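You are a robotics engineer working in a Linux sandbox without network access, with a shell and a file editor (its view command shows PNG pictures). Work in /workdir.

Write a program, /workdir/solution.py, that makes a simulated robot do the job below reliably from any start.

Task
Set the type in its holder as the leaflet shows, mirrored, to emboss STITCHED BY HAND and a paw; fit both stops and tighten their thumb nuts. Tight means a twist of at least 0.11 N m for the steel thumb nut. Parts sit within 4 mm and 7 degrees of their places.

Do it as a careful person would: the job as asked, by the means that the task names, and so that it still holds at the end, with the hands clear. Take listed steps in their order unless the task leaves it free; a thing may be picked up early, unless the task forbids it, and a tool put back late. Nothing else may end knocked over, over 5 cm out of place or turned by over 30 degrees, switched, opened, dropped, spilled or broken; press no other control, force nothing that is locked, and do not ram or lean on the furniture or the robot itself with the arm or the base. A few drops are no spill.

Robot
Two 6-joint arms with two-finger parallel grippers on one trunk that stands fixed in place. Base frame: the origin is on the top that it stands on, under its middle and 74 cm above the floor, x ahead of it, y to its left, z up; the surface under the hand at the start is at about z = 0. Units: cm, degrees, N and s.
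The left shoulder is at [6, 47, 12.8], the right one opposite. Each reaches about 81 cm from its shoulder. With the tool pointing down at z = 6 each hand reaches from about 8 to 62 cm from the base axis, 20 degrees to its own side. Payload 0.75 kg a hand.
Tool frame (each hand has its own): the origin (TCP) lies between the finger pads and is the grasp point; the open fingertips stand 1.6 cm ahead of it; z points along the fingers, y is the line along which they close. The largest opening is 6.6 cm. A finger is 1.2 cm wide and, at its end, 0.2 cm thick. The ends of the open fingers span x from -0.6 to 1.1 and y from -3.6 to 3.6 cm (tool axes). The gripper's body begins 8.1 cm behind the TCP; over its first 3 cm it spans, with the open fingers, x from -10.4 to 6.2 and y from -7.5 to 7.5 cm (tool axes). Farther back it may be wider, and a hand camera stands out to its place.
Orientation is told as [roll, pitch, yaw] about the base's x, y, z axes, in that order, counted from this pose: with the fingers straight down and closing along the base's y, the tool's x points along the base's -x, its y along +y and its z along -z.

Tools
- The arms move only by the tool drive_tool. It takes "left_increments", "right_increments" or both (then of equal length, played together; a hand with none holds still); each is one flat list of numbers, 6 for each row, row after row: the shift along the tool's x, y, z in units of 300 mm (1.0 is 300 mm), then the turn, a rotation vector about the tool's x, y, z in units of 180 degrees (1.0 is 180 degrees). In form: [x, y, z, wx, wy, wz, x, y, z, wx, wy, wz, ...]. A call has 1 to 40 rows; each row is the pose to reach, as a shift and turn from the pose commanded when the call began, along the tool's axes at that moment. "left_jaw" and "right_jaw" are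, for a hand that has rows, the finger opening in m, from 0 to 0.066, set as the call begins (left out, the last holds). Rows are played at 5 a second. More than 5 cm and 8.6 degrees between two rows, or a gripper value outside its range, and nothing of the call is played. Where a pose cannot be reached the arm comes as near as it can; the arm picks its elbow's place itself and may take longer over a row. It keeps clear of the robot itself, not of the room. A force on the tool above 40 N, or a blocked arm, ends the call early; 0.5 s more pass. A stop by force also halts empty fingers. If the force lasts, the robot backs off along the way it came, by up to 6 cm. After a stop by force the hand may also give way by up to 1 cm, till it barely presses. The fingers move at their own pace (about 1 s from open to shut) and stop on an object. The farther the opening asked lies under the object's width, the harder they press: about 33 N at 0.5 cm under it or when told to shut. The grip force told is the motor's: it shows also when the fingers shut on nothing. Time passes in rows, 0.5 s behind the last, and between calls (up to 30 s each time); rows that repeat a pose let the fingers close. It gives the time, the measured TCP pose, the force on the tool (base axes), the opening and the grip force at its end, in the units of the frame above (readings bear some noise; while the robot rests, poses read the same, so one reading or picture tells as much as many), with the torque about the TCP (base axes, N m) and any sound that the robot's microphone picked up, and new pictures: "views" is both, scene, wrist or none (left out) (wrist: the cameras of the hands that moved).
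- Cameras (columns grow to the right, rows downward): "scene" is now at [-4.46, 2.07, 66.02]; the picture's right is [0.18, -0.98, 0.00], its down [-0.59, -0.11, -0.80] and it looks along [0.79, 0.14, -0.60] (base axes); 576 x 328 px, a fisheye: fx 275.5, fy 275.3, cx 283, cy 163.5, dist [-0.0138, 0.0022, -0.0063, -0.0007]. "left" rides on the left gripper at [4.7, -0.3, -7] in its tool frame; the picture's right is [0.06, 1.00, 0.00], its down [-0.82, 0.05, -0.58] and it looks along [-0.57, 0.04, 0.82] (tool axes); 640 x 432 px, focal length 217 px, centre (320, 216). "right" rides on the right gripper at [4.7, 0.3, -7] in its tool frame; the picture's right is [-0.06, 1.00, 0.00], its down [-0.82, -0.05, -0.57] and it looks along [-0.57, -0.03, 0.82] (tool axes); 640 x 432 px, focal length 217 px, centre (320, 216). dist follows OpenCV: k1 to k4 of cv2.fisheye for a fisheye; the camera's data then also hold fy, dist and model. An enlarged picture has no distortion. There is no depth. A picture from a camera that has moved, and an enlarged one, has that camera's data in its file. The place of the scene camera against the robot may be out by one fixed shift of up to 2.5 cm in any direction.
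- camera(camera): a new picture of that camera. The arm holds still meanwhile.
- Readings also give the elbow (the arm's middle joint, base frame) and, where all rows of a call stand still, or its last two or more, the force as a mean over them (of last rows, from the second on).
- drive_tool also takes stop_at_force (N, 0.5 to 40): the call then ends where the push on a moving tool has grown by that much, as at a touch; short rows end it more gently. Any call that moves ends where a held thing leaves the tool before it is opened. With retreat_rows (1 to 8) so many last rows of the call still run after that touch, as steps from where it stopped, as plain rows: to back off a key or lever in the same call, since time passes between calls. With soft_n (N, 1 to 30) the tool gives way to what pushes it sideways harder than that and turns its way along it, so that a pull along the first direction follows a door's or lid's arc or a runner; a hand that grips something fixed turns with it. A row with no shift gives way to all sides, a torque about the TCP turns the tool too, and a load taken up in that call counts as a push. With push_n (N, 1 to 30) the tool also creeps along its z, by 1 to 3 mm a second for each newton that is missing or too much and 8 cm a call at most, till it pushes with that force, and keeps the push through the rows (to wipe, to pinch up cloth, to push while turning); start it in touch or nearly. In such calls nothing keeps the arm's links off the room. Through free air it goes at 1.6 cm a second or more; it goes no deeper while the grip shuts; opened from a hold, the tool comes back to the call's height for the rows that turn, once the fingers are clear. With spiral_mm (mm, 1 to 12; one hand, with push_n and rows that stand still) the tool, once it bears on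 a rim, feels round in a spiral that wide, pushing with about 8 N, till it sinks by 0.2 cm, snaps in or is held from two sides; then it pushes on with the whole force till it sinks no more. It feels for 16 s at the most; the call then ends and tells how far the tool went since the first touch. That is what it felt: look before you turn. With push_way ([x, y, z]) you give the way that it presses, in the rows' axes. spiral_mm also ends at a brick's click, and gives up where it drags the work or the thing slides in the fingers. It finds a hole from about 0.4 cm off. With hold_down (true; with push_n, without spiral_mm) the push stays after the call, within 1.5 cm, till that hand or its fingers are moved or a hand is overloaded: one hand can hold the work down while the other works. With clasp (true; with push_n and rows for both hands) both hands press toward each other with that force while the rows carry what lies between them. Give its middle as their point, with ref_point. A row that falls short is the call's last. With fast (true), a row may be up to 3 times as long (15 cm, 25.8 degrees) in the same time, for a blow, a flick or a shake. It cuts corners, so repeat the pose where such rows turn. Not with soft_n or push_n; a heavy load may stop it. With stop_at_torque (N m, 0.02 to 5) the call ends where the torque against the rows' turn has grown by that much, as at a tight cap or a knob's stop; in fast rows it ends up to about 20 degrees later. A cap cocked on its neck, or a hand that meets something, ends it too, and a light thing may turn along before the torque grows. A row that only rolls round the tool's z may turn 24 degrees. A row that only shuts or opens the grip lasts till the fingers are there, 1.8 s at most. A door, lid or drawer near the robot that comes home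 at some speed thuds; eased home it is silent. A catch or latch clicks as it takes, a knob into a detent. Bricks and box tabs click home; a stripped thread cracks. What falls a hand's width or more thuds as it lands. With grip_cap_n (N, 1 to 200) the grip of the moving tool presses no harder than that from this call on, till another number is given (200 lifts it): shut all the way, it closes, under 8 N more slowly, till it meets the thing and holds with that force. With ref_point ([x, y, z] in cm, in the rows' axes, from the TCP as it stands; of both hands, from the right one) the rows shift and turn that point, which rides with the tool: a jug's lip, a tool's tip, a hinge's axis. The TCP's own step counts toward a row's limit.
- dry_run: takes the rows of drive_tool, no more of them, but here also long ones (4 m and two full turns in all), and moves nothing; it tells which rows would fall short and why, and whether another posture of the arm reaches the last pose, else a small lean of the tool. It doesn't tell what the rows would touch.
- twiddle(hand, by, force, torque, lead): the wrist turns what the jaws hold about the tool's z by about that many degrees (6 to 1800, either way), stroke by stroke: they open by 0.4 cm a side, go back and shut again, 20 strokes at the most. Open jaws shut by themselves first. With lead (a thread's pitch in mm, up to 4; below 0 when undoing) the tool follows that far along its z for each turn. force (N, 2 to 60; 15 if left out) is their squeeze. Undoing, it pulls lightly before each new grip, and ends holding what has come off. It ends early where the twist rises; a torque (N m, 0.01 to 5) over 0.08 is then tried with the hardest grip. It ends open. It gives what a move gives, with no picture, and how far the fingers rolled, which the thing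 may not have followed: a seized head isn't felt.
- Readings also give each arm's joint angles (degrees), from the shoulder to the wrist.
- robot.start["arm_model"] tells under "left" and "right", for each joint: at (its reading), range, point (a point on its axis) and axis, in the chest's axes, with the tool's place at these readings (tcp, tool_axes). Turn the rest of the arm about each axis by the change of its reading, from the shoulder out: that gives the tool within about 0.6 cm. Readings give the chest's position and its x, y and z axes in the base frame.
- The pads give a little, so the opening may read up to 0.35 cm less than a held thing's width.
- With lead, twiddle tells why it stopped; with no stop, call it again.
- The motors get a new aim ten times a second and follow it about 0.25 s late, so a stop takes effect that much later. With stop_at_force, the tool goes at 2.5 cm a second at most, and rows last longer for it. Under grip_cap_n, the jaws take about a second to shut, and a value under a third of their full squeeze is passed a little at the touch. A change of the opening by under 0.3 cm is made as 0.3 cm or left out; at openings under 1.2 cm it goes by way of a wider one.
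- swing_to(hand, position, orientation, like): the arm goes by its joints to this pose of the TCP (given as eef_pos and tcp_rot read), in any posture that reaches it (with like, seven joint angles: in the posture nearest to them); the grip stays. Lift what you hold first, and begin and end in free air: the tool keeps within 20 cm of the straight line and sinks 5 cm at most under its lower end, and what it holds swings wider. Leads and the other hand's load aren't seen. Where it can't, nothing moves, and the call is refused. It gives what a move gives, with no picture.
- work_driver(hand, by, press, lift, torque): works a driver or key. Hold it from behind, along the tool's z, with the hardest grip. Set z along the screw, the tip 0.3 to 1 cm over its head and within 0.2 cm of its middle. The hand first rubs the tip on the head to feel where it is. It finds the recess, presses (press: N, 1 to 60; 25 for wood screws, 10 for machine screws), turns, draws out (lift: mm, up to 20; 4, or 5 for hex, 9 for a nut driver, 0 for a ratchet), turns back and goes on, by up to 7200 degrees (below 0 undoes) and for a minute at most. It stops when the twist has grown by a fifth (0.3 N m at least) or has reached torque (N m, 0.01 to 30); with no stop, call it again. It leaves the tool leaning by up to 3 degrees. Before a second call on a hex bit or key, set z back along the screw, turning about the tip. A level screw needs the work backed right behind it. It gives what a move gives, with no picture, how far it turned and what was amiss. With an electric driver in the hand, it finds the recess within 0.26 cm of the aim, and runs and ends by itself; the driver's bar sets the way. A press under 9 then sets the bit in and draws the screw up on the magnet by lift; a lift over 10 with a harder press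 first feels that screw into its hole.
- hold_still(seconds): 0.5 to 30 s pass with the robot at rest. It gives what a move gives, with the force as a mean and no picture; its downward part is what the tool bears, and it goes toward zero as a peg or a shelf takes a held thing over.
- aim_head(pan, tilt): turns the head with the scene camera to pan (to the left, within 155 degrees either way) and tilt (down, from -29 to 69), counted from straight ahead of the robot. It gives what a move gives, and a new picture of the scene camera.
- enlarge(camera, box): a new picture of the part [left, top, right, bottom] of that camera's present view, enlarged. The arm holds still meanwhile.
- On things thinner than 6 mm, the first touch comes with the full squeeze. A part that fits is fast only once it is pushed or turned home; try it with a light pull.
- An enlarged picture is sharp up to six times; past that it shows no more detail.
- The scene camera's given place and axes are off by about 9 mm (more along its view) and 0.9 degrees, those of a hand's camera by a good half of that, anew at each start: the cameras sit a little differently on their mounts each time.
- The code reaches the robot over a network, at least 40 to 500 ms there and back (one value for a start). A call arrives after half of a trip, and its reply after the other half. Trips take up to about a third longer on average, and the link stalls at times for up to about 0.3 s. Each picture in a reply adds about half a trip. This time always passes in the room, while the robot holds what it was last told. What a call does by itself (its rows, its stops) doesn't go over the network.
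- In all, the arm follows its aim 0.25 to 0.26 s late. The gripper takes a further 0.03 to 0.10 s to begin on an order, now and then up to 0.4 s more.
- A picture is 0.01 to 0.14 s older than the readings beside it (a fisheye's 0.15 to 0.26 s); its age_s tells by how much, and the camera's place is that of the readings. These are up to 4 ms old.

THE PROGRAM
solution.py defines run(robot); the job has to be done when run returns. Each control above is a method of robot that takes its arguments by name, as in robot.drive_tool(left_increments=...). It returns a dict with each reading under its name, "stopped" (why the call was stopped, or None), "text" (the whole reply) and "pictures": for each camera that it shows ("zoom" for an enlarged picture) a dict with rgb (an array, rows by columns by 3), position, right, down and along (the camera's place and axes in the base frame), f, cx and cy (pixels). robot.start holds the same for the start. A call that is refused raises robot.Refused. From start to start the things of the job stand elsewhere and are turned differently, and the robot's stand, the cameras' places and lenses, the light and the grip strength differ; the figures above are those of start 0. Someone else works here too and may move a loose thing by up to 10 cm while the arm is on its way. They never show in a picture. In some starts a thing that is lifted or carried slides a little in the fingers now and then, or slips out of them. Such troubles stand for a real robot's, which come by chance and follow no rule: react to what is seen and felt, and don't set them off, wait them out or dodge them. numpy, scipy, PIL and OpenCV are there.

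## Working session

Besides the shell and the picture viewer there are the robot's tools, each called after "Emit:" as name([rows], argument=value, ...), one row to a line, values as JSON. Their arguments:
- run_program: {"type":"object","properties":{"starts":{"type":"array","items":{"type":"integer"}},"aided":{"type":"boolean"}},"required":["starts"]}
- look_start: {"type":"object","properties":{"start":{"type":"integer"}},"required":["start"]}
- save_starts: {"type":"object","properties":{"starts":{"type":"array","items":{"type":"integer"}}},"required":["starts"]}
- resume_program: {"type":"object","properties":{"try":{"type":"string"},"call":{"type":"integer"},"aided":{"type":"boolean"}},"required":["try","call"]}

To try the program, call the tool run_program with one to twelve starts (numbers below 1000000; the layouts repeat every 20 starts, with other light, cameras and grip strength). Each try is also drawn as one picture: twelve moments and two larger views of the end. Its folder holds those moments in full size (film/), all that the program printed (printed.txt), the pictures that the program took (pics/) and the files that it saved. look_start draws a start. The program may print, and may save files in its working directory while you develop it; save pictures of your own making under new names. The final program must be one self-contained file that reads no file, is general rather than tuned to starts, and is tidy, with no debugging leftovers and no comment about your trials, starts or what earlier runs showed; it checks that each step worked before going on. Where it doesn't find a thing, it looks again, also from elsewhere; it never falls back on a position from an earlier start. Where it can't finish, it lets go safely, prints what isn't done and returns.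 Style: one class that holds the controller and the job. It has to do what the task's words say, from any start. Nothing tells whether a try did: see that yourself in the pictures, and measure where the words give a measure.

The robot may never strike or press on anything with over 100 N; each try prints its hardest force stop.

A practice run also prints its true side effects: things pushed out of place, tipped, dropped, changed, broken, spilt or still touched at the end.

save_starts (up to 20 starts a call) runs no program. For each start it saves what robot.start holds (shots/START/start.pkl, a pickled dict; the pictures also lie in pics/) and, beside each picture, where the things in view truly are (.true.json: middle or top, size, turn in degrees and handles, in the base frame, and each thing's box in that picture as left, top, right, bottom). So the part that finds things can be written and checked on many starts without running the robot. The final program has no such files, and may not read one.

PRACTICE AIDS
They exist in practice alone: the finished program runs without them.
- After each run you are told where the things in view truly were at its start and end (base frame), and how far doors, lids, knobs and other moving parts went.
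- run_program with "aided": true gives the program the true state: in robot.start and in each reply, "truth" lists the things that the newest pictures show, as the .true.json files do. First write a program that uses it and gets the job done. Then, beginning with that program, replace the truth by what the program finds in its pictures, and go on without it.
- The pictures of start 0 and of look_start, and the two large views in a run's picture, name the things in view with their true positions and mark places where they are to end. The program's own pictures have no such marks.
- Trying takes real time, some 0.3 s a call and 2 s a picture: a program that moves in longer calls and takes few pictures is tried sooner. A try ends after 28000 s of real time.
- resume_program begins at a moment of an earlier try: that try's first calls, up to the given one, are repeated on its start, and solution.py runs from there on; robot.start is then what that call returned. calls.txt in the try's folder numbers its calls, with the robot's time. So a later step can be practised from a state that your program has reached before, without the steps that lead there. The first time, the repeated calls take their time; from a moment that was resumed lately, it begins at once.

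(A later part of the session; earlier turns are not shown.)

Emit:
run_program(starts=[121,123,128,130,122,124,125,127,132,134,136,139], aided=true)

```text
start 121: the program ran to its end; ended at 2357 s after 1582 calls; force stops 0; side effects: none; picture: runs/025_start121/film.png
truly, at the start (base frame, cm): type holder middle [34.5, 7.9, 1.4], turned -177.0 degrees; letter s block middle [42.8, -25.6, 2.0], turned -51.0 degrees; letter t block middle [30.2, 35.2, 2.0], turned -87.0 degrees; letter i block middle [42.9, -17.3, 2.0], turned 84.0 degrees; letter t block middle [31.5, 44.0, 0.8], turned -17.0 degrees; letter c block middle [36.2, 36.7, 2.0], turned -153.0 degrees; letter h block middle [47.3, -38.5, 0.8], turned 7.0 degrees; letter e block middle [27.7, 29.8, 2.0], turned 107.0 degrees; letter d block middle [29.2, -36.9, 2.0], turned -5.0 degrees; letter b block middle [31.4, -9.5, 0.7], turned -166.0 degrees; letter y block middle [34.2, 18.0, 2.0], turned 146.0 degrees; space block middle [47.5, 35.5, 0.4], turned -130.0 degrees; letter h block middle [32.6, -31.7, 2.0], turned 62.0 degrees; letter a block middle [30.1, -19.4, 2.0], turned -165.0 degrees; letter n block middle [27.1, 17.7, 2.0], turned 124.0 degrees; letter d block middle [26.0, -15.1, 2.0], turned -16.0 degrees
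truly, at the end (base frame, cm): type holder middle [34.1, 8.5, 1.4], turned -173.0 degrees; letter s block middle [27.1, 5.4, 2.0], turned -173.0 degrees; letter t block middle [28.5, 5.6, 2.0], turned -173.0 degrees; letter t block middle [31.0, 5.9, 2.0], turned -173.0 degrees; letter c block middle [32.6, 6.0, 2.0], turned -173.0 degrees; letter h block middle [30.3, 10.2, 2.0], turned -173.0 degrees; letter e block middle [35.7, 6.4, 2.0], turned -174.0 degrees; letter d block middle [35.1, 10.8, 2.0], turned -173.0 degrees; letter b block middle [26.5, 9.8, 2.0], turned -173.0 degrees; letter y block middle [28.0, 9.9, 2.0], turned -173.0 degrees; letter a block middle [31.9, 10.4, 2.0], turned -173.0 degrees; letter n block middle [33.5, 10.6, 2.0], turned -173.0 degrees; letter d block middle [37.2, 6.6, 2.0], turned -173.0 degrees; paw block middle [36.7, 11.0, 2.0], turned -173.0 degrees; blue line stop middle [40.3, 7.0, 1.3], turned -174.0 degrees; blue line stop middle [39.9, 11.3, 1.3], turned -174.0 degrees
 514   822 Setback: stopped in row 3 (right hand): the held thing left the tool; the commanded pose 
1582  2356 The type is set and both nuts are tight.
1582  2356 real 2897 cpu 112 done 20 twist 0.19 0.17

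start 123: the program ran to its end; ended at 1440 s after 1434 calls; force stops 0; side effects: none; picture: runs/025_start123/film.png
truly, at the start (base frame, cm): type holder middle [36.6, -7.7, 1.4], turned 105.0 degrees; letter s block middle [45.7, -39.1, 2.0], turned -74.0 degrees; letter t block middle [42.5, 12.1, 2.0], turned -166.0 degrees; letter i block middle [30.2, -26.2, 2.0], turned 21.0 degrees; letter t block middle [33.4, 5.7, 0.8], turned -79.0 degrees; letter c block middle [39.5, 25.8, 2.0], turned 73.0 degrees; letter h block middle [39.8, -18.3, 1.0], turned 11.0 degrees; letter e block middle [28.9, 34.8, 1.0], turned -23.0 degrees; letter d block middle [26.1, -25.4, 2.0], turned 60.0 degrees; letter b block middle [37.9, -34.3, 2.0], turned -115.0 degrees; letter y block middle [42.1, 31.1, 2.0], turned -16.0 degrees; space block middle [30.9, 15.5, 1.7], turned -16.0 degrees; letter h block middle [38.5, -48.7, 1.0], turned -169.0 degrees; letter a block middle [34.3, -35.9, 2.0], turned -96.0 degrees; letter n block middle [28.6, 19.7, 2.0], turned 72.0 degrees; letter d block middle [31.5, -31.3, 2.0], turned -139.0 degrees
truly, at the end (base frame, cm): type holder middle [36.5, -7.9, 1.4], turned 103.0 degrees; letter s block middle [32.6, -1.1, 2.0], turned 103.0 degrees; letter t block middle [33.0, -2.6, 2.0], turned 103.0 degrees; letter i block middle [33.3, -3.8, 2.0], turned -77.0 degrees; letter t block middle [33.5, -5.0, 2.0], turned 103.0 degrees; letter c block middle [33.9, -6.5, 2.0], turned 103.0 degrees; letter h block middle [37.8, -3.7, 2.0], turned 103.0 degrees; letter e block middle [34.6, -9.5, 2.0], turned 103.0 degrees; letter d block middle [35.0, -11.0, 2.0], turned 103.0 degrees; letter b block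 middle [36.9, -0.1, 2.0], turned 103.0 degrees; letter y block middle [37.2, -1.5, 2.0], turned 103.0 degrees; space block middle [37.5, -2.6, 1.7], turned 103.0 degrees; letter h block middle [34.3, -8.1, 2.0], turned 103.0 degrees; letter a block middle [38.1, -5.3, 2.0], turned 103.0 degrees; letter n block middle [38.5, -6.9, 2.0], turned -77.0 degrees; letter d block middle [38.9, -8.4, 2.0], turned 103.0 degrees
1434  1440 The type is set and both nuts are tight.
1434  1440 real 2174 cpu 104 done 20 twist 0.18 0.20

start 128: the program ran to its end; ended at 4121 s after 4326 calls; force stops 0; side effects: none; picture: runs/025_start128/film.png
truly, at the start (base frame, cm): type holder middle [34.8, 5.6, 1.4], turned -4.0 degrees; letter s block middle [40.4, -32.4, 2.0], turned 12.0 degrees; letter t block middle [41.2, 30.9, 2.0], turned -176.0 degrees; letter i block middle [33.4, -13.2, 0.5], turned -97.0 degrees; letter t block middle [40.4, 37.7, 2.0], turned 150.0 degrees; letter c block middle [34.5, 26.8, 2.0], turned -79.0 degrees; letter h block middle [28.3, -38.8, 2.0], turned 180.0 degrees; letter e block middle [26.1, 16.9, 2.0], turned -29.0 degrees; letter d block middle [36.8, -34.7, 2.0], turned -40.0 degrees; letter b block middle [29.5, -14.6, 0.7], turned 70.0 degrees; letter y block middle [38.9, 25.1, 2.0], turned 71.0 degrees; space block middle [29.6, 19.7, 1.7], turned 145.0 degrees; letter h block middle [49.0, -29.7, 1.0], turned -75.0 degrees; letter a block middle [43.7, -39.3, 2.0], turned -89.0 degrees; letter n block middle [29.9, 23.4, 2.0], turned -77.0 degrees; letter d block middle [39.7, -21.9, 2.0], turned -169.0 degrees
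truly, at the end (base frame, cm): type holder middle [35.0, 6.3, 1.4], turned -11.0 degrees; letter s block middle [42.7, 7.1, 2.0], turned -11.0 degrees; letter t block middle [41.2, 7.4, 2.0], turned -11.0 degrees; letter i block middle [40.0, 7.6, 2.0], turned 169.0 degrees; letter t block middle [38.7, 7.8, 2.0], turned -11.0 degrees; letter c block middle [37.2, 8.2, 2.0], turned -11.0 degrees; letter h block middle [35.6, 8.5, 2.0], turned -11.0 degrees; letter e block middle [34.2, 8.7, 2.0], turned -11.0 degrees; letter d block middle [33.5, 4.4, 2.0], turned -11.0 degrees; letter b block middle [41.9, 2.8, 2.0], turned -11.0 degrees; letter y block middle [40.5, 3.0, 2.0], turned -11.0 degrees; space block middle [39.4, 3.3, 1.7], turned -11.0 degrees; letter h block middle [38.2, 3.5, 2.0], turned -11.0 degrees; letter a block middle [36.6, 3.8, 2.0], turned -11.0 degrees; letter n block middle [35.0, 4.1, 2.0], turned 169.0 degrees; letter d block middle [32.7, 9.0, 2.0], turned -11.0 degrees
 130   165 Setback: the S is not where it was
 211   262 Setback: stopped in row 7 (left hand): the held thing left the tool; the commanded pose i
1425  1756 Setback: the nut does not go into its place
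1585  1878 Setback: the nut does not go into its place
1733  1990 Setback: the nut does not go into its place
1885  2105 Setback: the nut does not go into its place
2052  2228 Setback: the nut does not go into its place
2224  2353 Setback: the nut does not go into its place
2400  2481 Setback: the nut does not go into its place
2561  2605 Setback: the nut does not go into its place
2741  2740 Setback: the nut does not go into its place
2911  2866 Setback: the nut does not go into its place
3068  2986 Setback: the nut does not go into its place
3233  3113 Setback: the nut does not go into its place
3387  3234 Setback: the nut does not go into its place
3557  3362 Setback: the nut does not go into its place
3729  3492 Setback: the nut does not go into its place
3983  3755 Setback: the nut does not catch on its stud
4326  4121 The type is set and both nuts are tight.
4326  4121 real 5555 cpu 283 done 20 twist 0.23 0.26

start 130: the program ran to its end; ended at 1719 s after 1434 calls; force stops 0; side effects: none; picture: runs/025_start130/film.png
truly, at the start (base frame, cm): type holder middle [37.5, 3.4, 1.4], turned 176.0 degrees; letter s block middle [47.2, -43.3, 0.8], turned 27.0 degrees; letter t block middle [36.0, 25.2, 2.0], turned -163.0 degrees; letter i block middle [27.2, -23.4, 2.0], turned -163.0 degrees; letter t block middle [37.2, 36.1, 2.0], turned -112.0 degrees; letter c block middle [31.6, 16.2, 2.0], turned -70.0 degrees; letter h block middle [31.2, -40.5, 2.0], turned -105.0 degrees; letter e block middle [42.2, 39.2, 0.7], turned 99.0 degrees; letter d block middle [26.9, -17.6, 2.0], turned 66.0 degrees; letter b block middle [38.7, -30.1, 2.0], turned -50.0 degrees; letter y block middle [32.7, 32.7, 2.0], turned 45.0 degrees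; space block middle [26.6, 36.5, 1.7], turned 175.0 degrees; letter h block middle [30.8, -34.0, 2.0], turned -10.0 degrees; letter a block middle [36.9, -38.2, 2.0], turned -9.0 degrees; letter n block middle [48.7, 22.2, 1.0], turned 88.0 degrees; letter d block middle [44.2, -31.9, 2.0], turned -11.0 degrees
truly, at the end (base frame, cm): type holder middle [35.4, 6.5, 1.4], turned -167.0 degrees; letter s block middle [28.7, 2.7, 2.0], turned -167.0 degrees; letter t block middle [32.6, 3.6, 2.0], turned -167.0 degrees; letter t block middle [30.1, 3.1, 2.0], turned -167.0 degrees; letter c block middle [34.1, 4.0, 2.0], turned -167.0 degrees; letter h block middle [35.6, 4.3, 2.0], turned -167.0 degrees; letter e block middle [37.1, 4.6, 2.0], turned -167.0 degrees; letter d block middle [38.6, 4.9, 2.0], turned -167.0 degrees; letter b block middle [27.7, 6.9, 2.0], turned -167.0 degrees; space block middle [30.2, 7.6, 1.7], turned -167.0 degrees; letter h block middle [31.4, 7.8, 2.0], turned -167.0 degrees; letter a block middle [32.9, 8.1, 2.0], turned -167.0 degrees; letter n block middle [34.5, 8.6, 2.0], turned -167.0 degrees; letter d block middle [36.0, 8.9, 2.0], turned -167.0 degrees; paw block middle [37.6, 9.2, 2.0], turned -167.0 degrees; blue line stop middle [41.7, 5.6, 1.3], turned -168.0 degrees
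1434  1719 The type is set and both nuts are tight.
1434  1719 real 2377 cpu 96 done 20 twist 0.20 0.21

start 122: the program ran to its end; ended at 1419 s after 1375 calls; force stops 0; side effects: none; picture: runs/025_start122/film.png
truly, at the start (base frame, cm): type holder middle [31.1, 3.1, 1.4], turned 9.0 degrees; letter s block middle [47.0, -20.5, 1.0], turned 77.0 degrees; letter t block middle [48.5, 21.8, 1.0], turned 109.0 degrees; letter i block middle [33.8, -40.8, 2.0], turned -102.0 degrees; letter t block middle [39.2, 25.9, 2.0], turned 42.0 degrees; letter c block middle [30.7, 32.0, 2.0], turned -28.0 degrees; letter h block middle [31.2, -18.0, 2.0], turned 127.0 degrees; letter e block middle [30.6, 15.1, 2.0], turned 98.0 degrees; letter d block middle [43.9, -39.9, 2.0], turned -77.0 degrees; letter b block middle [40.2, -29.2, 2.0], turned -85.0 degrees; letter y block middle [44.5, 27.0, 2.0], turned -55.0 degrees; space block middle [27.2, 25.4, 1.7], turned -93.0 degrees; letter h block middle [44.4, -24.8, 2.0], turned 26.0 degrees; letter a block middle [30.1, -27.1, 2.0], turned 68.0 degrees; letter n block middle [45.0, 11.3, 2.0], turned 98.0 degrees; letter d block middle [36.1, -22.9, 2.0], turned 80.0 degrees
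truly, at the end (base frame, cm): type holder middle [31.0, 3.8, 1.4], turned 4.0 degrees; letter s block middle [38.2, 6.4, 2.0], turned 4.0 degrees; letter t block middle [34.2, 6.2, 2.0], turned 4.0 degrees; letter i block middle [35.4, 6.2, 2.0], turned -176.0 degrees; letter t block middle [36.7, 6.3, 2.0], turned 4.0 degrees; letter c block middle [32.6, 6.1, 2.0], turned 4.0 degrees; letter h block middle [31.1, 6.0, 2.0], turned 4.0 degrees; letter e block middle [29.6, 5.9, 2.0], turned 4.0 degrees; letter d block middle [29.9, 1.5, 2.0], turned 4.0 degrees; letter b block middle [38.5, 2.0, 2.0], turned 4.0 degrees; letter y block middle [37.1, 1.9, 2.0], turned 4.0 degrees; space block middle [35.9, 1.9, 1.7], turned -176.0 degrees; letter h block middle [34.7, 1.8, 2.0], turned 4.0 degrees; letter a block middle [33.1, 1.7, 2.0], turned 4.0 degrees; letter n block middle [31.5, 1.6, 2.0], turned 4.0 degrees; letter d block middle [28.1, 5.8, 2.0], turned 4.0 degrees
1375  1419 The type is set and both nuts are tight.
1375  1419 real 2105 cpu 88 done 20 twist 0.20 0.20

start 124: the program ran to its end; ended at 1453 s after 1428 calls; force stops 0; side effects: none; picture: runs/025_start124/film.png
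truly, at the start (base frame, cm): type holder middle [32.5, -2.0, 1.4], turned -90.0 degrees; letter s block middle [27.3, -29.7, 2.0], turned -82.0 degrees; letter t block middle [26.8, 24.8, 2.0], turned 121.0 degrees; letter i block middle [38.7, -30.7, 2.0], turned 125.0 degrees; letter t block middle [29.9, 33.8, 2.0], turned -83.0 degrees; letter c block middle [27.8, 29.6, 2.0], turned 91.0 degrees; letter h block middle [37.7, -36.4, 2.0], turned -79.0 degrees; letter e block middle [44.6, 21.1, 2.0], turned -177.0 degrees; letter d block middle [30.2, -25.1, 2.0], turned 126.0 degrees; letter b block middle [47.0, -27.9, 0.7], turned 168.0 degrees; letter y block middle [35.1, 24.6, 2.0], turned -98.0 degrees; space block middle [43.8, 17.1, 1.7], turned -32.0 degrees; letter h block middle [29.0, -41.0, 2.0], turned -14.0 degrees; letter a block middle [37.5, -20.5, 2.0], turned -134.0 degrees; letter n block middle [30.4, 13.0, 2.0], turned 109.0 degrees; letter d block middle [36.0, -40.2, 2.0], turned 154.0 degrees
truly, at the end (base frame, cm): type holder middle [32.3, -1.7, 1.4], turned -89.0 degrees; letter s block middle [34.6, -9.1, 2.0], turned -89.0 degrees; letter t block middle [34.6, -7.6, 2.0], turned -89.0 degrees; letter i block middle [34.6, -6.4, 2.0], turned 91.0 degrees; letter t block middle [34.6, -5.1, 2.0], turned -89.0 degrees; letter c block middle [34.5, -3.6, 2.0], turned -89.0 degrees; letter h block middle [34.6, -2.0, 2.0], turned -89.0 degrees; letter e block middle [34.5, -0.5, 2.0], turned -89.0 degrees; letter d block middle [34.5, 1.0, 2.0], turned -90.0 degrees; letter b block middle [30.2, -9.2, 2.0], turned -89.0 degrees; letter y block middle [30.2, -7.8, 2.0], turned -89.0 degrees; space block middle [30.2, -6.6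, 1.7], turned 91.0 degrees; letter h block middle [30.2, -5.4, 2.0], turned -89.0 degrees; letter a block middle [30.1, -3.8, 2.0], turned -89.0 degrees; letter n block middle [30.1, -2.2, 2.0], turned 91.0 degrees; letter d block middle [30.1, -0.6, 2.0], turned -89.0 degrees
1428  1453 The type is set and both nuts are tight.
1428  1453 real 2092 cpu 93 done 20 twist 0.16 0.17

start 125: the program ran to its end; ended at 1625 s after 1261 calls; force stops 0; side effects: none; picture: runs/025_start125/film.png
truly, at the start (base frame, cm): type holder middle [31.8, 0.1, 1.4], turned 39.0 degrees; letter s block middle [45.1, -29.5, 2.0], turned -90.0 degrees; letter t block middle [38.4, 13.3, 2.0], turned 171.0 degrees; letter i block middle [31.0, -36.8, 2.0], turned 49.0 degrees; letter t block middle [35.1, 36.1, 2.0], turned -99.0 degrees; letter c block middle [45.5, 14.4, 2.0], turned 40.0 degrees; letter h block middle [41.5, -24.8, 2.0], turned 117.0 degrees; letter e block middle [40.1, 22.0, 2.0], turned -122.0 degrees; letter d block middle [28.7, -43.4, 1.0], turned 20.0 degrees; letter b block middle [37.9, -19.3, 2.0], turned 149.0 degrees; letter y block middle [40.4, 28.0, 2.0], turned 164.0 degrees; space block middle [42.2, 36.0, 1.7], turned 97.0 degrees; letter h block middle [34.2, -33.3, 2.0], turned 101.0 degrees; letter a block middle [24.4, -13.8, 0.8], turned -65.0 degrees; letter n block middle [26.8, 36.5, 2.0], turned 96.0 degrees; letter d block middle [30.7, -23.9, 2.0], turned -63.0 degrees
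truly, at the end (base frame, cm): type holder middle [31.7, -0.3, 1.4], turned 39.0 degrees; letter s block middle [36.1, 6.2, 2.0], turned 39.0 degrees; letter t block middle [32.9, 3.7, 2.0], turned 39.0 degrees; letter i block middle [33.9, 4.4, 2.0], turned -141.0 degrees; letter t block middle [34.9, 5.2, 2.0], turned 39.0 degrees; letter c block middle [31.8, 2.6, 2.0], turned 39.0 degrees; letter h block middle [30.5, 1.7, 2.0], turned 39.0 degrees; letter e block middle [29.3, 0.7, 2.0], turned 39.0 degrees; letter d block middle [32.2, -2.7, 2.0], turned 39.0 degrees; letter b block middle [38.9, 2.8, 2.0], turned 39.0 degrees; letter y block middle [37.7, 1.9, 2.0], turned 39.0 degrees; space block middle [36.9, 1.1, 1.7], turned 39.0 degrees; letter h block middle [35.9, 0.4, 2.0], turned 39.0 degrees; letter a block middle [34.7, -0.6, 2.0], turned 39.0 degrees; letter n block middle [33.5, -1.7, 2.0], turned 39.0 degrees; letter d block middle [28.2, -0.2, 2.0], turned 39.0 degrees
1261  1625 The type is set and both nuts are tight.
1261  1625 real 2295 cpu 79 done 20 twist 0.16 0.16

start 127: the program ran to its end; ended at 1430 s after 1383 calls; force stops 0; side effects: none; picture: runs/025_start127/film.png
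truly, at the start (base frame, cm): type holder middle [37.4, -3.2, 1.4], turned -90.0 degrees; letter s block middle [45.7, -23.9, 2.0], turned -173.0 degrees; letter t block middle [28.5, 13.8, 2.0], turned 164.0 degrees; letter i block middle [41.9, -31.4, 2.0], turned -123.0 degrees; letter t block middle [26.8, 30.4, 2.0], turned -59.0 degrees; letter c block middle [45.4, 38.8, 0.8], turned -19.0 degrees; letter h block middle [31.6, -38.2, 2.0], turned -66.0 degrees; letter e block middle [31.7, 21.1, 2.0], turned 111.0 degrees; letter d block middle [38.2, -40.3, 2.0], turned 132.0 degrees; letter b block middle [34.8, -34.4, 2.0], turned 155.0 degrees; letter y block middle [35.9, 21.1, 2.0], turned 0.0 degrees; space block middle [32.6, 30.0, 1.7], turned -1.0 degrees; letter h block middle [26.6, -16.7, 2.0], turned -127.0 degrees; letter a block middle [37.6, -16.9, 2.0], turned -48.0 degrees; letter n block middle [27.6, 34.7, 2.0], turned -156.0 degrees; letter d block middle [29.7, -27.0, 2.0], turned -169.0 degrees
truly, at the end (base frame, cm): type holder middle [37.0, -3.7, 1.4], turned -89.0 degrees; letter s block middle [39.4, -11.1, 2.0], turned -89.0 degrees; letter t block middle [39.3, -7.1, 2.0], turned -89.0 degrees; letter i block middle [39.3, -8.3, 2.0], turned -89.0 degrees; letter t block middle [39.3, -9.6, 2.0], turned -89.0 degrees; letter c block middle [39.3, -5.5, 2.0], turned -89.0 degrees; letter h block middle [34.9, -7.4, 2.0], turned -89.0 degrees; letter e block middle [39.2, -2.4, 2.0], turned -89.0 degrees; letter d block middle [39.2, -0.9, 2.0], turned -89.0 degrees; letter b block middle [35.0, -11.2, 2.0], turned -89.0 degrees; letter y block middle [34.9, -9.8, 2.0], turned -89.0 degrees; space block middle [34.9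, -8.6, 1.7], turned 91.0 degrees; letter h block middle [39.2, -3.9, 2.0], turned -89.0 degrees; letter a block middle [34.9, -5.8, 2.0], turned -89.0 degrees; letter n block middle [34.9, -4.2, 2.0], turned -89.0 degrees; letter d block middle [34.8, -2.6, 2.0], turned -89.0 degrees
1383  1430 The type is set and both nuts are tight.
1383  1430 real 2055 cpu 88 done 20 twist 0.19 0.21

start 132: the program ran to its end; ended at 2218 s after 1700 calls; force stops 0; side effects: none; picture: runs/025_start132/film.png
truly, at the start (base frame, cm): type holder middle [32.5, -2.0, 1.4], turned -90.0 degrees; letter s block middle [26.2, -25.1, 2.0], turned 2.0 degrees; letter t block middle [49.3, 29.6, 1.0], turned -76.0 degrees; letter i block middle [43.4, -31.6, 2.0], turned -129.0 degrees; letter t block middle [32.5, 35.1, 2.0], turned -1.0 degrees; letter c block middle [32.1, 30.9, 2.0], turned -114.0 degrees; letter h block middle [33.7, -18.5, 2.0], turned -48.0 degrees; letter e block middle [30.4, 18.9, 2.0], turned -45.0 degrees; letter d block middle [32.0, -35.6, 2.0], turned -136.0 degrees; letter b block middle [46.5, -36.5, 1.0], turned -104.0 degrees; letter y block middle [47.2, 18.0, 0.8], turned 91.0 degrees; space block middle [44.0, 12.8, 1.7], turned -80.0 degrees; letter h block middle [41.9, -24.2, 2.0], turned -161.0 degrees; letter a block middle [38.0, -41.2, 2.0], turned -54.0 degrees; letter n block middle [30.1, 23.5, 2.0], turned 73.0 degrees; letter d block middle [40.2, -21.0, 2.0], turned 100.0 degrees
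truly, at the end (base frame, cm): type holder middle [32.3, -1.7, 1.4], turned -89.0 degrees; letter s block middle [34.6, -9.1, 2.0], turned -89.0 degrees; letter t block middle [34.5, -5.1, 2.0], turned -89.0 degrees; letter i block middle [34.6, -6.3, 2.0], turned -89.0 degrees; letter t block middle [34.5, -7.6, 2.0], turned -89.0 degrees; letter c block middle [34.5, -3.5, 2.0], turned -89.0 degrees; letter h block middle [34.5, -1.9, 2.0], turned -89.0 degrees; letter e block middle [34.5, -0.4, 2.0], turned -89.0 degrees; letter d block middle [30.1, -0.6, 2.0], turned -89.0 degrees; letter b block middle [30.2, -9.2, 2.0], turned -89.0 degrees; letter y block middle [30.2, -7.8, 2.0], turned -89.0 degrees; space block middle [30.1, -6.6, 1.7], turned 91.0 degrees; letter h block middle [30.2, -5.4, 2.0], turned -89.0 degrees; letter a block middle [30.1, -3.8, 2.0], turned -89.0 degrees; letter n block middle [30.1, -2.2, 2.0], turned 91.0 degrees; letter d block middle [34.4, 1.1, 2.0], turned -89.0 degrees
 560   834 Setback: stopped in row 29 (left hand): the held thing left the tool; the commanded pose 
 825  1171 Setback: stopped in row 5 (right hand): the held thing left the tool; the commanded pose 
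1119  1534 Setback: stopped in row 4 (left hand): the held thing left the tool; the commanded pose i
1700  2218 The type is set and both nuts are tight.
1700  2218 real 2831 cpu 117 done 20 twist 0.16 0.14

start 134: the program ran to its end; ended at 1483 s after 1434 calls; force stops 0; side effects: none; picture: runs/025_start134/film.png
truly, at the start (base frame, cm): type holder middle [32.5, -2.0, 1.4], turned -90.0 degrees; letter s block middle [28.2, -38.7, 2.0], turned 54.0 degrees; letter t block middle [39.2, 36.2, 2.0], turned -174.0 degrees; letter i block middle [31.0, -28.9, 2.0], turned 145.0 degrees; letter t block middle [40.2, 9.0, 0.8], turned -88.0 degrees; letter c block middle [40.7, 21.6, 2.0], turned 151.0 degrees; letter h block middle [47.3, -26.0, 1.5], turned -128.0 degrees; letter e block middle [34.0, 37.5, 1.2], turned 86.0 degrees; letter d block middle [43.3, -39.6, 2.0], turned -164.0 degrees; letter b block middle [39.9, -13.4, 0.7], turned 3.0 degrees; letter y block middle [25.8, 25.9, 2.0], turned -127.0 degrees; space block middle [38.2, 28.9, 1.7], turned -112.0 degrees; letter h block middle [47.4, -34.9, 1.0], turned -98.0 degrees; letter a block middle [31.7, -21.8, 2.0], turned -1.0 degrees; letter n block middle [44.9, 13.1, 2.0], turned 86.0 degrees; letter d block middle [36.0, -25.4, 2.0], turned -115.0 degrees
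truly, at the end (base frame, cm): type holder middle [32.3, -1.9, 1.4], turned -89.0 degrees; letter s block middle [34.6, -9.3, 2.0], turned -89.0 degrees; letter t block middle [34.6, -7.8, 2.0], turned -89.0 degrees; letter i block middle [34.6, -6.6, 2.0], turned 91.0 degrees; letter t block middle [34.5, -5.3, 2.0], turned -89.0 degrees; letter c block middle [34.5, -3.8, 2.0], turned -89.0 degrees; letter h block middle [34.5, -2.2, 2.0], turned -89.0 degrees; letter e block middle [34.5, -0.7, 2.0], turned -89.0 degrees; letter d block middle [30.1, -0.8, 2.0], turned -89.0 degrees; letter b block middle [30.2, -9.4, 2.0], turned -89.0 degrees; letter y block middle [30.2, -8.0, 2.0], turned -89.0 degrees; space block middle [30.2, -6.8, 1.7], turned -89.0 degrees; letter h block middle [30.2, -5.6, 2.0], turned -89.0 degrees; letter a block middle [30.2, -4.0, 2.0], turned -89.0 degrees; letter n block middle [30.1, -2.4, 2.0], turned 91.0 degrees; letter d block middle [34.5, 0.8, 2.0], turned -89.0 degrees
1434  1483 The type is set and both nuts are tight.
1434  1483 real 2145 cpu 102 done 20 twist 0.18 0.17

start 136: the program ran to its end; ended at 1686 s after 1508 calls; force stops 0; side effects: none; picture: runs/025_start136/film.png
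truly, at the start (base frame, cm): type holder middle [35.0, -5.3, 1.4], turned 167.0 degrees; letter s block middle [26.2, -24.8, 2.0], turned 169.0 degrees; letter t block middle [47.1, 10.8, 0.8], turned 86.0 degrees; letter i block middle [32.9, -32.7, 2.0], turned 94.0 degrees; letter t block middle [30.2, 17.9, 2.0], turned -111.0 degrees; letter c block middle [45.3, 20.0, 2.0], turned 67.0 degrees; letter h block middle [26.9, -43.9, 1.0], turned 2.0 degrees; letter e block middle [31.7, 13.6, 2.0], turned 4.0 degrees; letter d block middle [44.2, -26.2, 2.0], turned -167.0 degrees; letter b block middle [30.7, -39.0, 2.0], turned -82.0 degrees; letter y block middle [31.8, 29.9, 2.0], turned 16.0 degrees; space block middle [41.6, 37.3, 0.9], turned -94.0 degrees; letter h block middle [35.9, -39.4, 2.0], turned -56.0 degrees; letter a block middle [41.7, -39.3, 2.0], turned 60.0 degrees; letter n block middle [36.1, 30.0, 2.0], turned 43.0 degrees; letter d block middle [40.2, -25.8, 2.0], turned 24.0 degrees
truly, at the end (base frame, cm): type holder middle [34.5, -6.1, 1.4], turned 163.0 degrees; letter s block middle [26.7, -6.0, 2.0], turned 163.0 degrees; letter t block middle [30.6, -7.1, 2.0], turned 163.0 degrees; letter i block middle [29.4, -6.8, 2.0], turned 163.0 degrees; letter t block middle [28.2, -6.5, 2.0], turned 163.0 degrees; letter c block middle [32.0, -7.6, 2.0], turned 163.0 degrees; letter h block middle [31.6, -2.9, 2.0], turned 163.0 degrees; letter e block middle [35.0, -8.6, 2.0], turned 163.0 degrees; letter d block middle [36.2, -4.3, 2.0], turned 163.0 degrees; letter b block middle [28.0, -1.8, 2.0], turned 163.0 degrees; letter y block middle [29.4, -2.2, 2.0], turned 163.0 degrees; space block middle [30.5, -2.5, 1.7],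 turned 163.0 degrees; letter h block middle [33.6, -8.1, 2.0], turned 163.0 degrees; letter a block middle [33.1, -3.4, 2.0], turned 163.0 degrees; letter n block middle [34.7, -3.8, 2.0], turned -17.0 degrees; letter d block middle [36.4, -9.0, 2.0], turned 163.0 degrees
 283   355 Setback: stopped in row 4 (left hand): the held thing left the tool; the commanded pose i
 326   432 Setback: the T is not where it was
 925  1129 Setback: stopped in row 9 (right hand): the held thing left the tool; the commanded pose 
1508  1686 The type is set and both nuts are tight.
1508  1686 real 2389 cpu 106 done 20 twist 0.19 0.19

start 139: the program ran to its end; ended at 1398 s after 1330 calls; force stops 0; side effects: none; picture: runs/025_start139/film.png
truly, at the start (base frame, cm): type holder middle [29.4, 0.4, 1.4], turned 10.0 degrees; letter s block middle [31.1, -16.3, 2.0], turned 139.0 degrees; letter t block middle [44.9, 33.0, 2.0], turned 53.0 degrees; letter i block middle [44.7, -30.9, 2.0], turned 89.0 degrees; letter t block middle [45.3, 39.7, 1.0], turned -2.0 degrees; letter c block middle [45.5, 17.0, 2.0], turned 100.0 degrees; letter h block middle [44.5, -36.8, 2.0], turned -120.0 degrees; letter e block middle [35.1, 35.5, 2.0], turned -91.0 degrees; letter d block middle [37.4, -21.7, 2.0], turned 100.0 degrees; letter b block middle [32.2, -21.8, 2.0], turned -112.0 degrees; letter y block middle [33.6, 16.5, 2.0], turned 6.0 degrees; space block middle [45.9, 28.0, 1.7], turned -62.0 degrees; letter h block middle [42.3, -27.8, 2.0], turned -177.0 degrees; letter a block middle [30.3, -37.7, 2.0], turned 67.0 degrees; letter n block middle [29.3, 19.3, 2.0], turned -163.0 degrees; letter d block middle [31.0, -30.6, 2.0], turned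 57.0 degrees
truly, at the end (base frame, cm): type holder middle [29.3, 0.4, 1.4], turned 9.0 degrees; letter s block middle [36.3, 3.7, 2.0], turned 9.0 degrees; letter t block middle [34.8, 3.5, 2.0], turned 9.0 degrees; letter i block middle [33.5, 3.3, 2.0], turned -171.0 degrees; letter t block middle [32.3, 3.1, 2.0], turned 9.0 degrees; letter c block middle [30.8, 2.9, 2.0], turned 9.0 degrees; letter h block middle [33.3, -1.2, 2.0], turned 9.0 degrees; letter e block middle [27.7, 2.4, 2.0], turned 9.0 degrees; letter d block middle [28.5, -2.0, 2.0], turned 9.0 degrees; letter b block middle [37.0, -0.6, 2.0], turned 9.0 degrees; letter y block middle [35.6, -0.8, 2.0], turned 9.0 degrees; space block middle [34.4, -1.0, 1.7], turned -171.0 degrees; letter h block middle [29.2, 2.6, 2.0], turned 9.0 degrees; letter a block middle [31.7, -1.4, 2.0], turned 9.0 degrees; letter n block middle [30.1, -1.7, 2.0], turned -171.0 degrees; letter d block middle [26.2, 2.1, 2.0], turned 9.0 degrees
 754   858 Setback: the stop is not to be seen in the fingers
1330  1398 The type is set and both nuts are tight.
1330  1398 real 2060 cpu 86 done 20 twist 0.20 0.17
```

```bash
cd /workdir && ls && ls runs | tail -20 && wc -l src/*
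```

```text
dev
pics
runs
shots
solution.py
src
src_bak4
src_bak5
src_bak6
src_bak7
src_bak8
start0
tmp
024_start108
024_start109
024_start110
024_start111
024_start113
024_start115
024_start117
024_start118
025_start121
025_start122
025_start123
025_start124
025_start125
025_start127
025_start128
025_start130
025_start132
025_start134
025_start136
025_start139
   15 src/_head.py
  259 src/a_geom.py
   75 src/b2_see.py
  242 src/b3_know.py
   65 src/b4_hold.py
  108 src/b_models.py
  262 src/c_arm.py
   85 src/d_calibrate.py
  102 src/e_survey.py
  110 src/f_plan.py
  387 src/g_handle.py
  161 src/h_job.py
 1871 total
```

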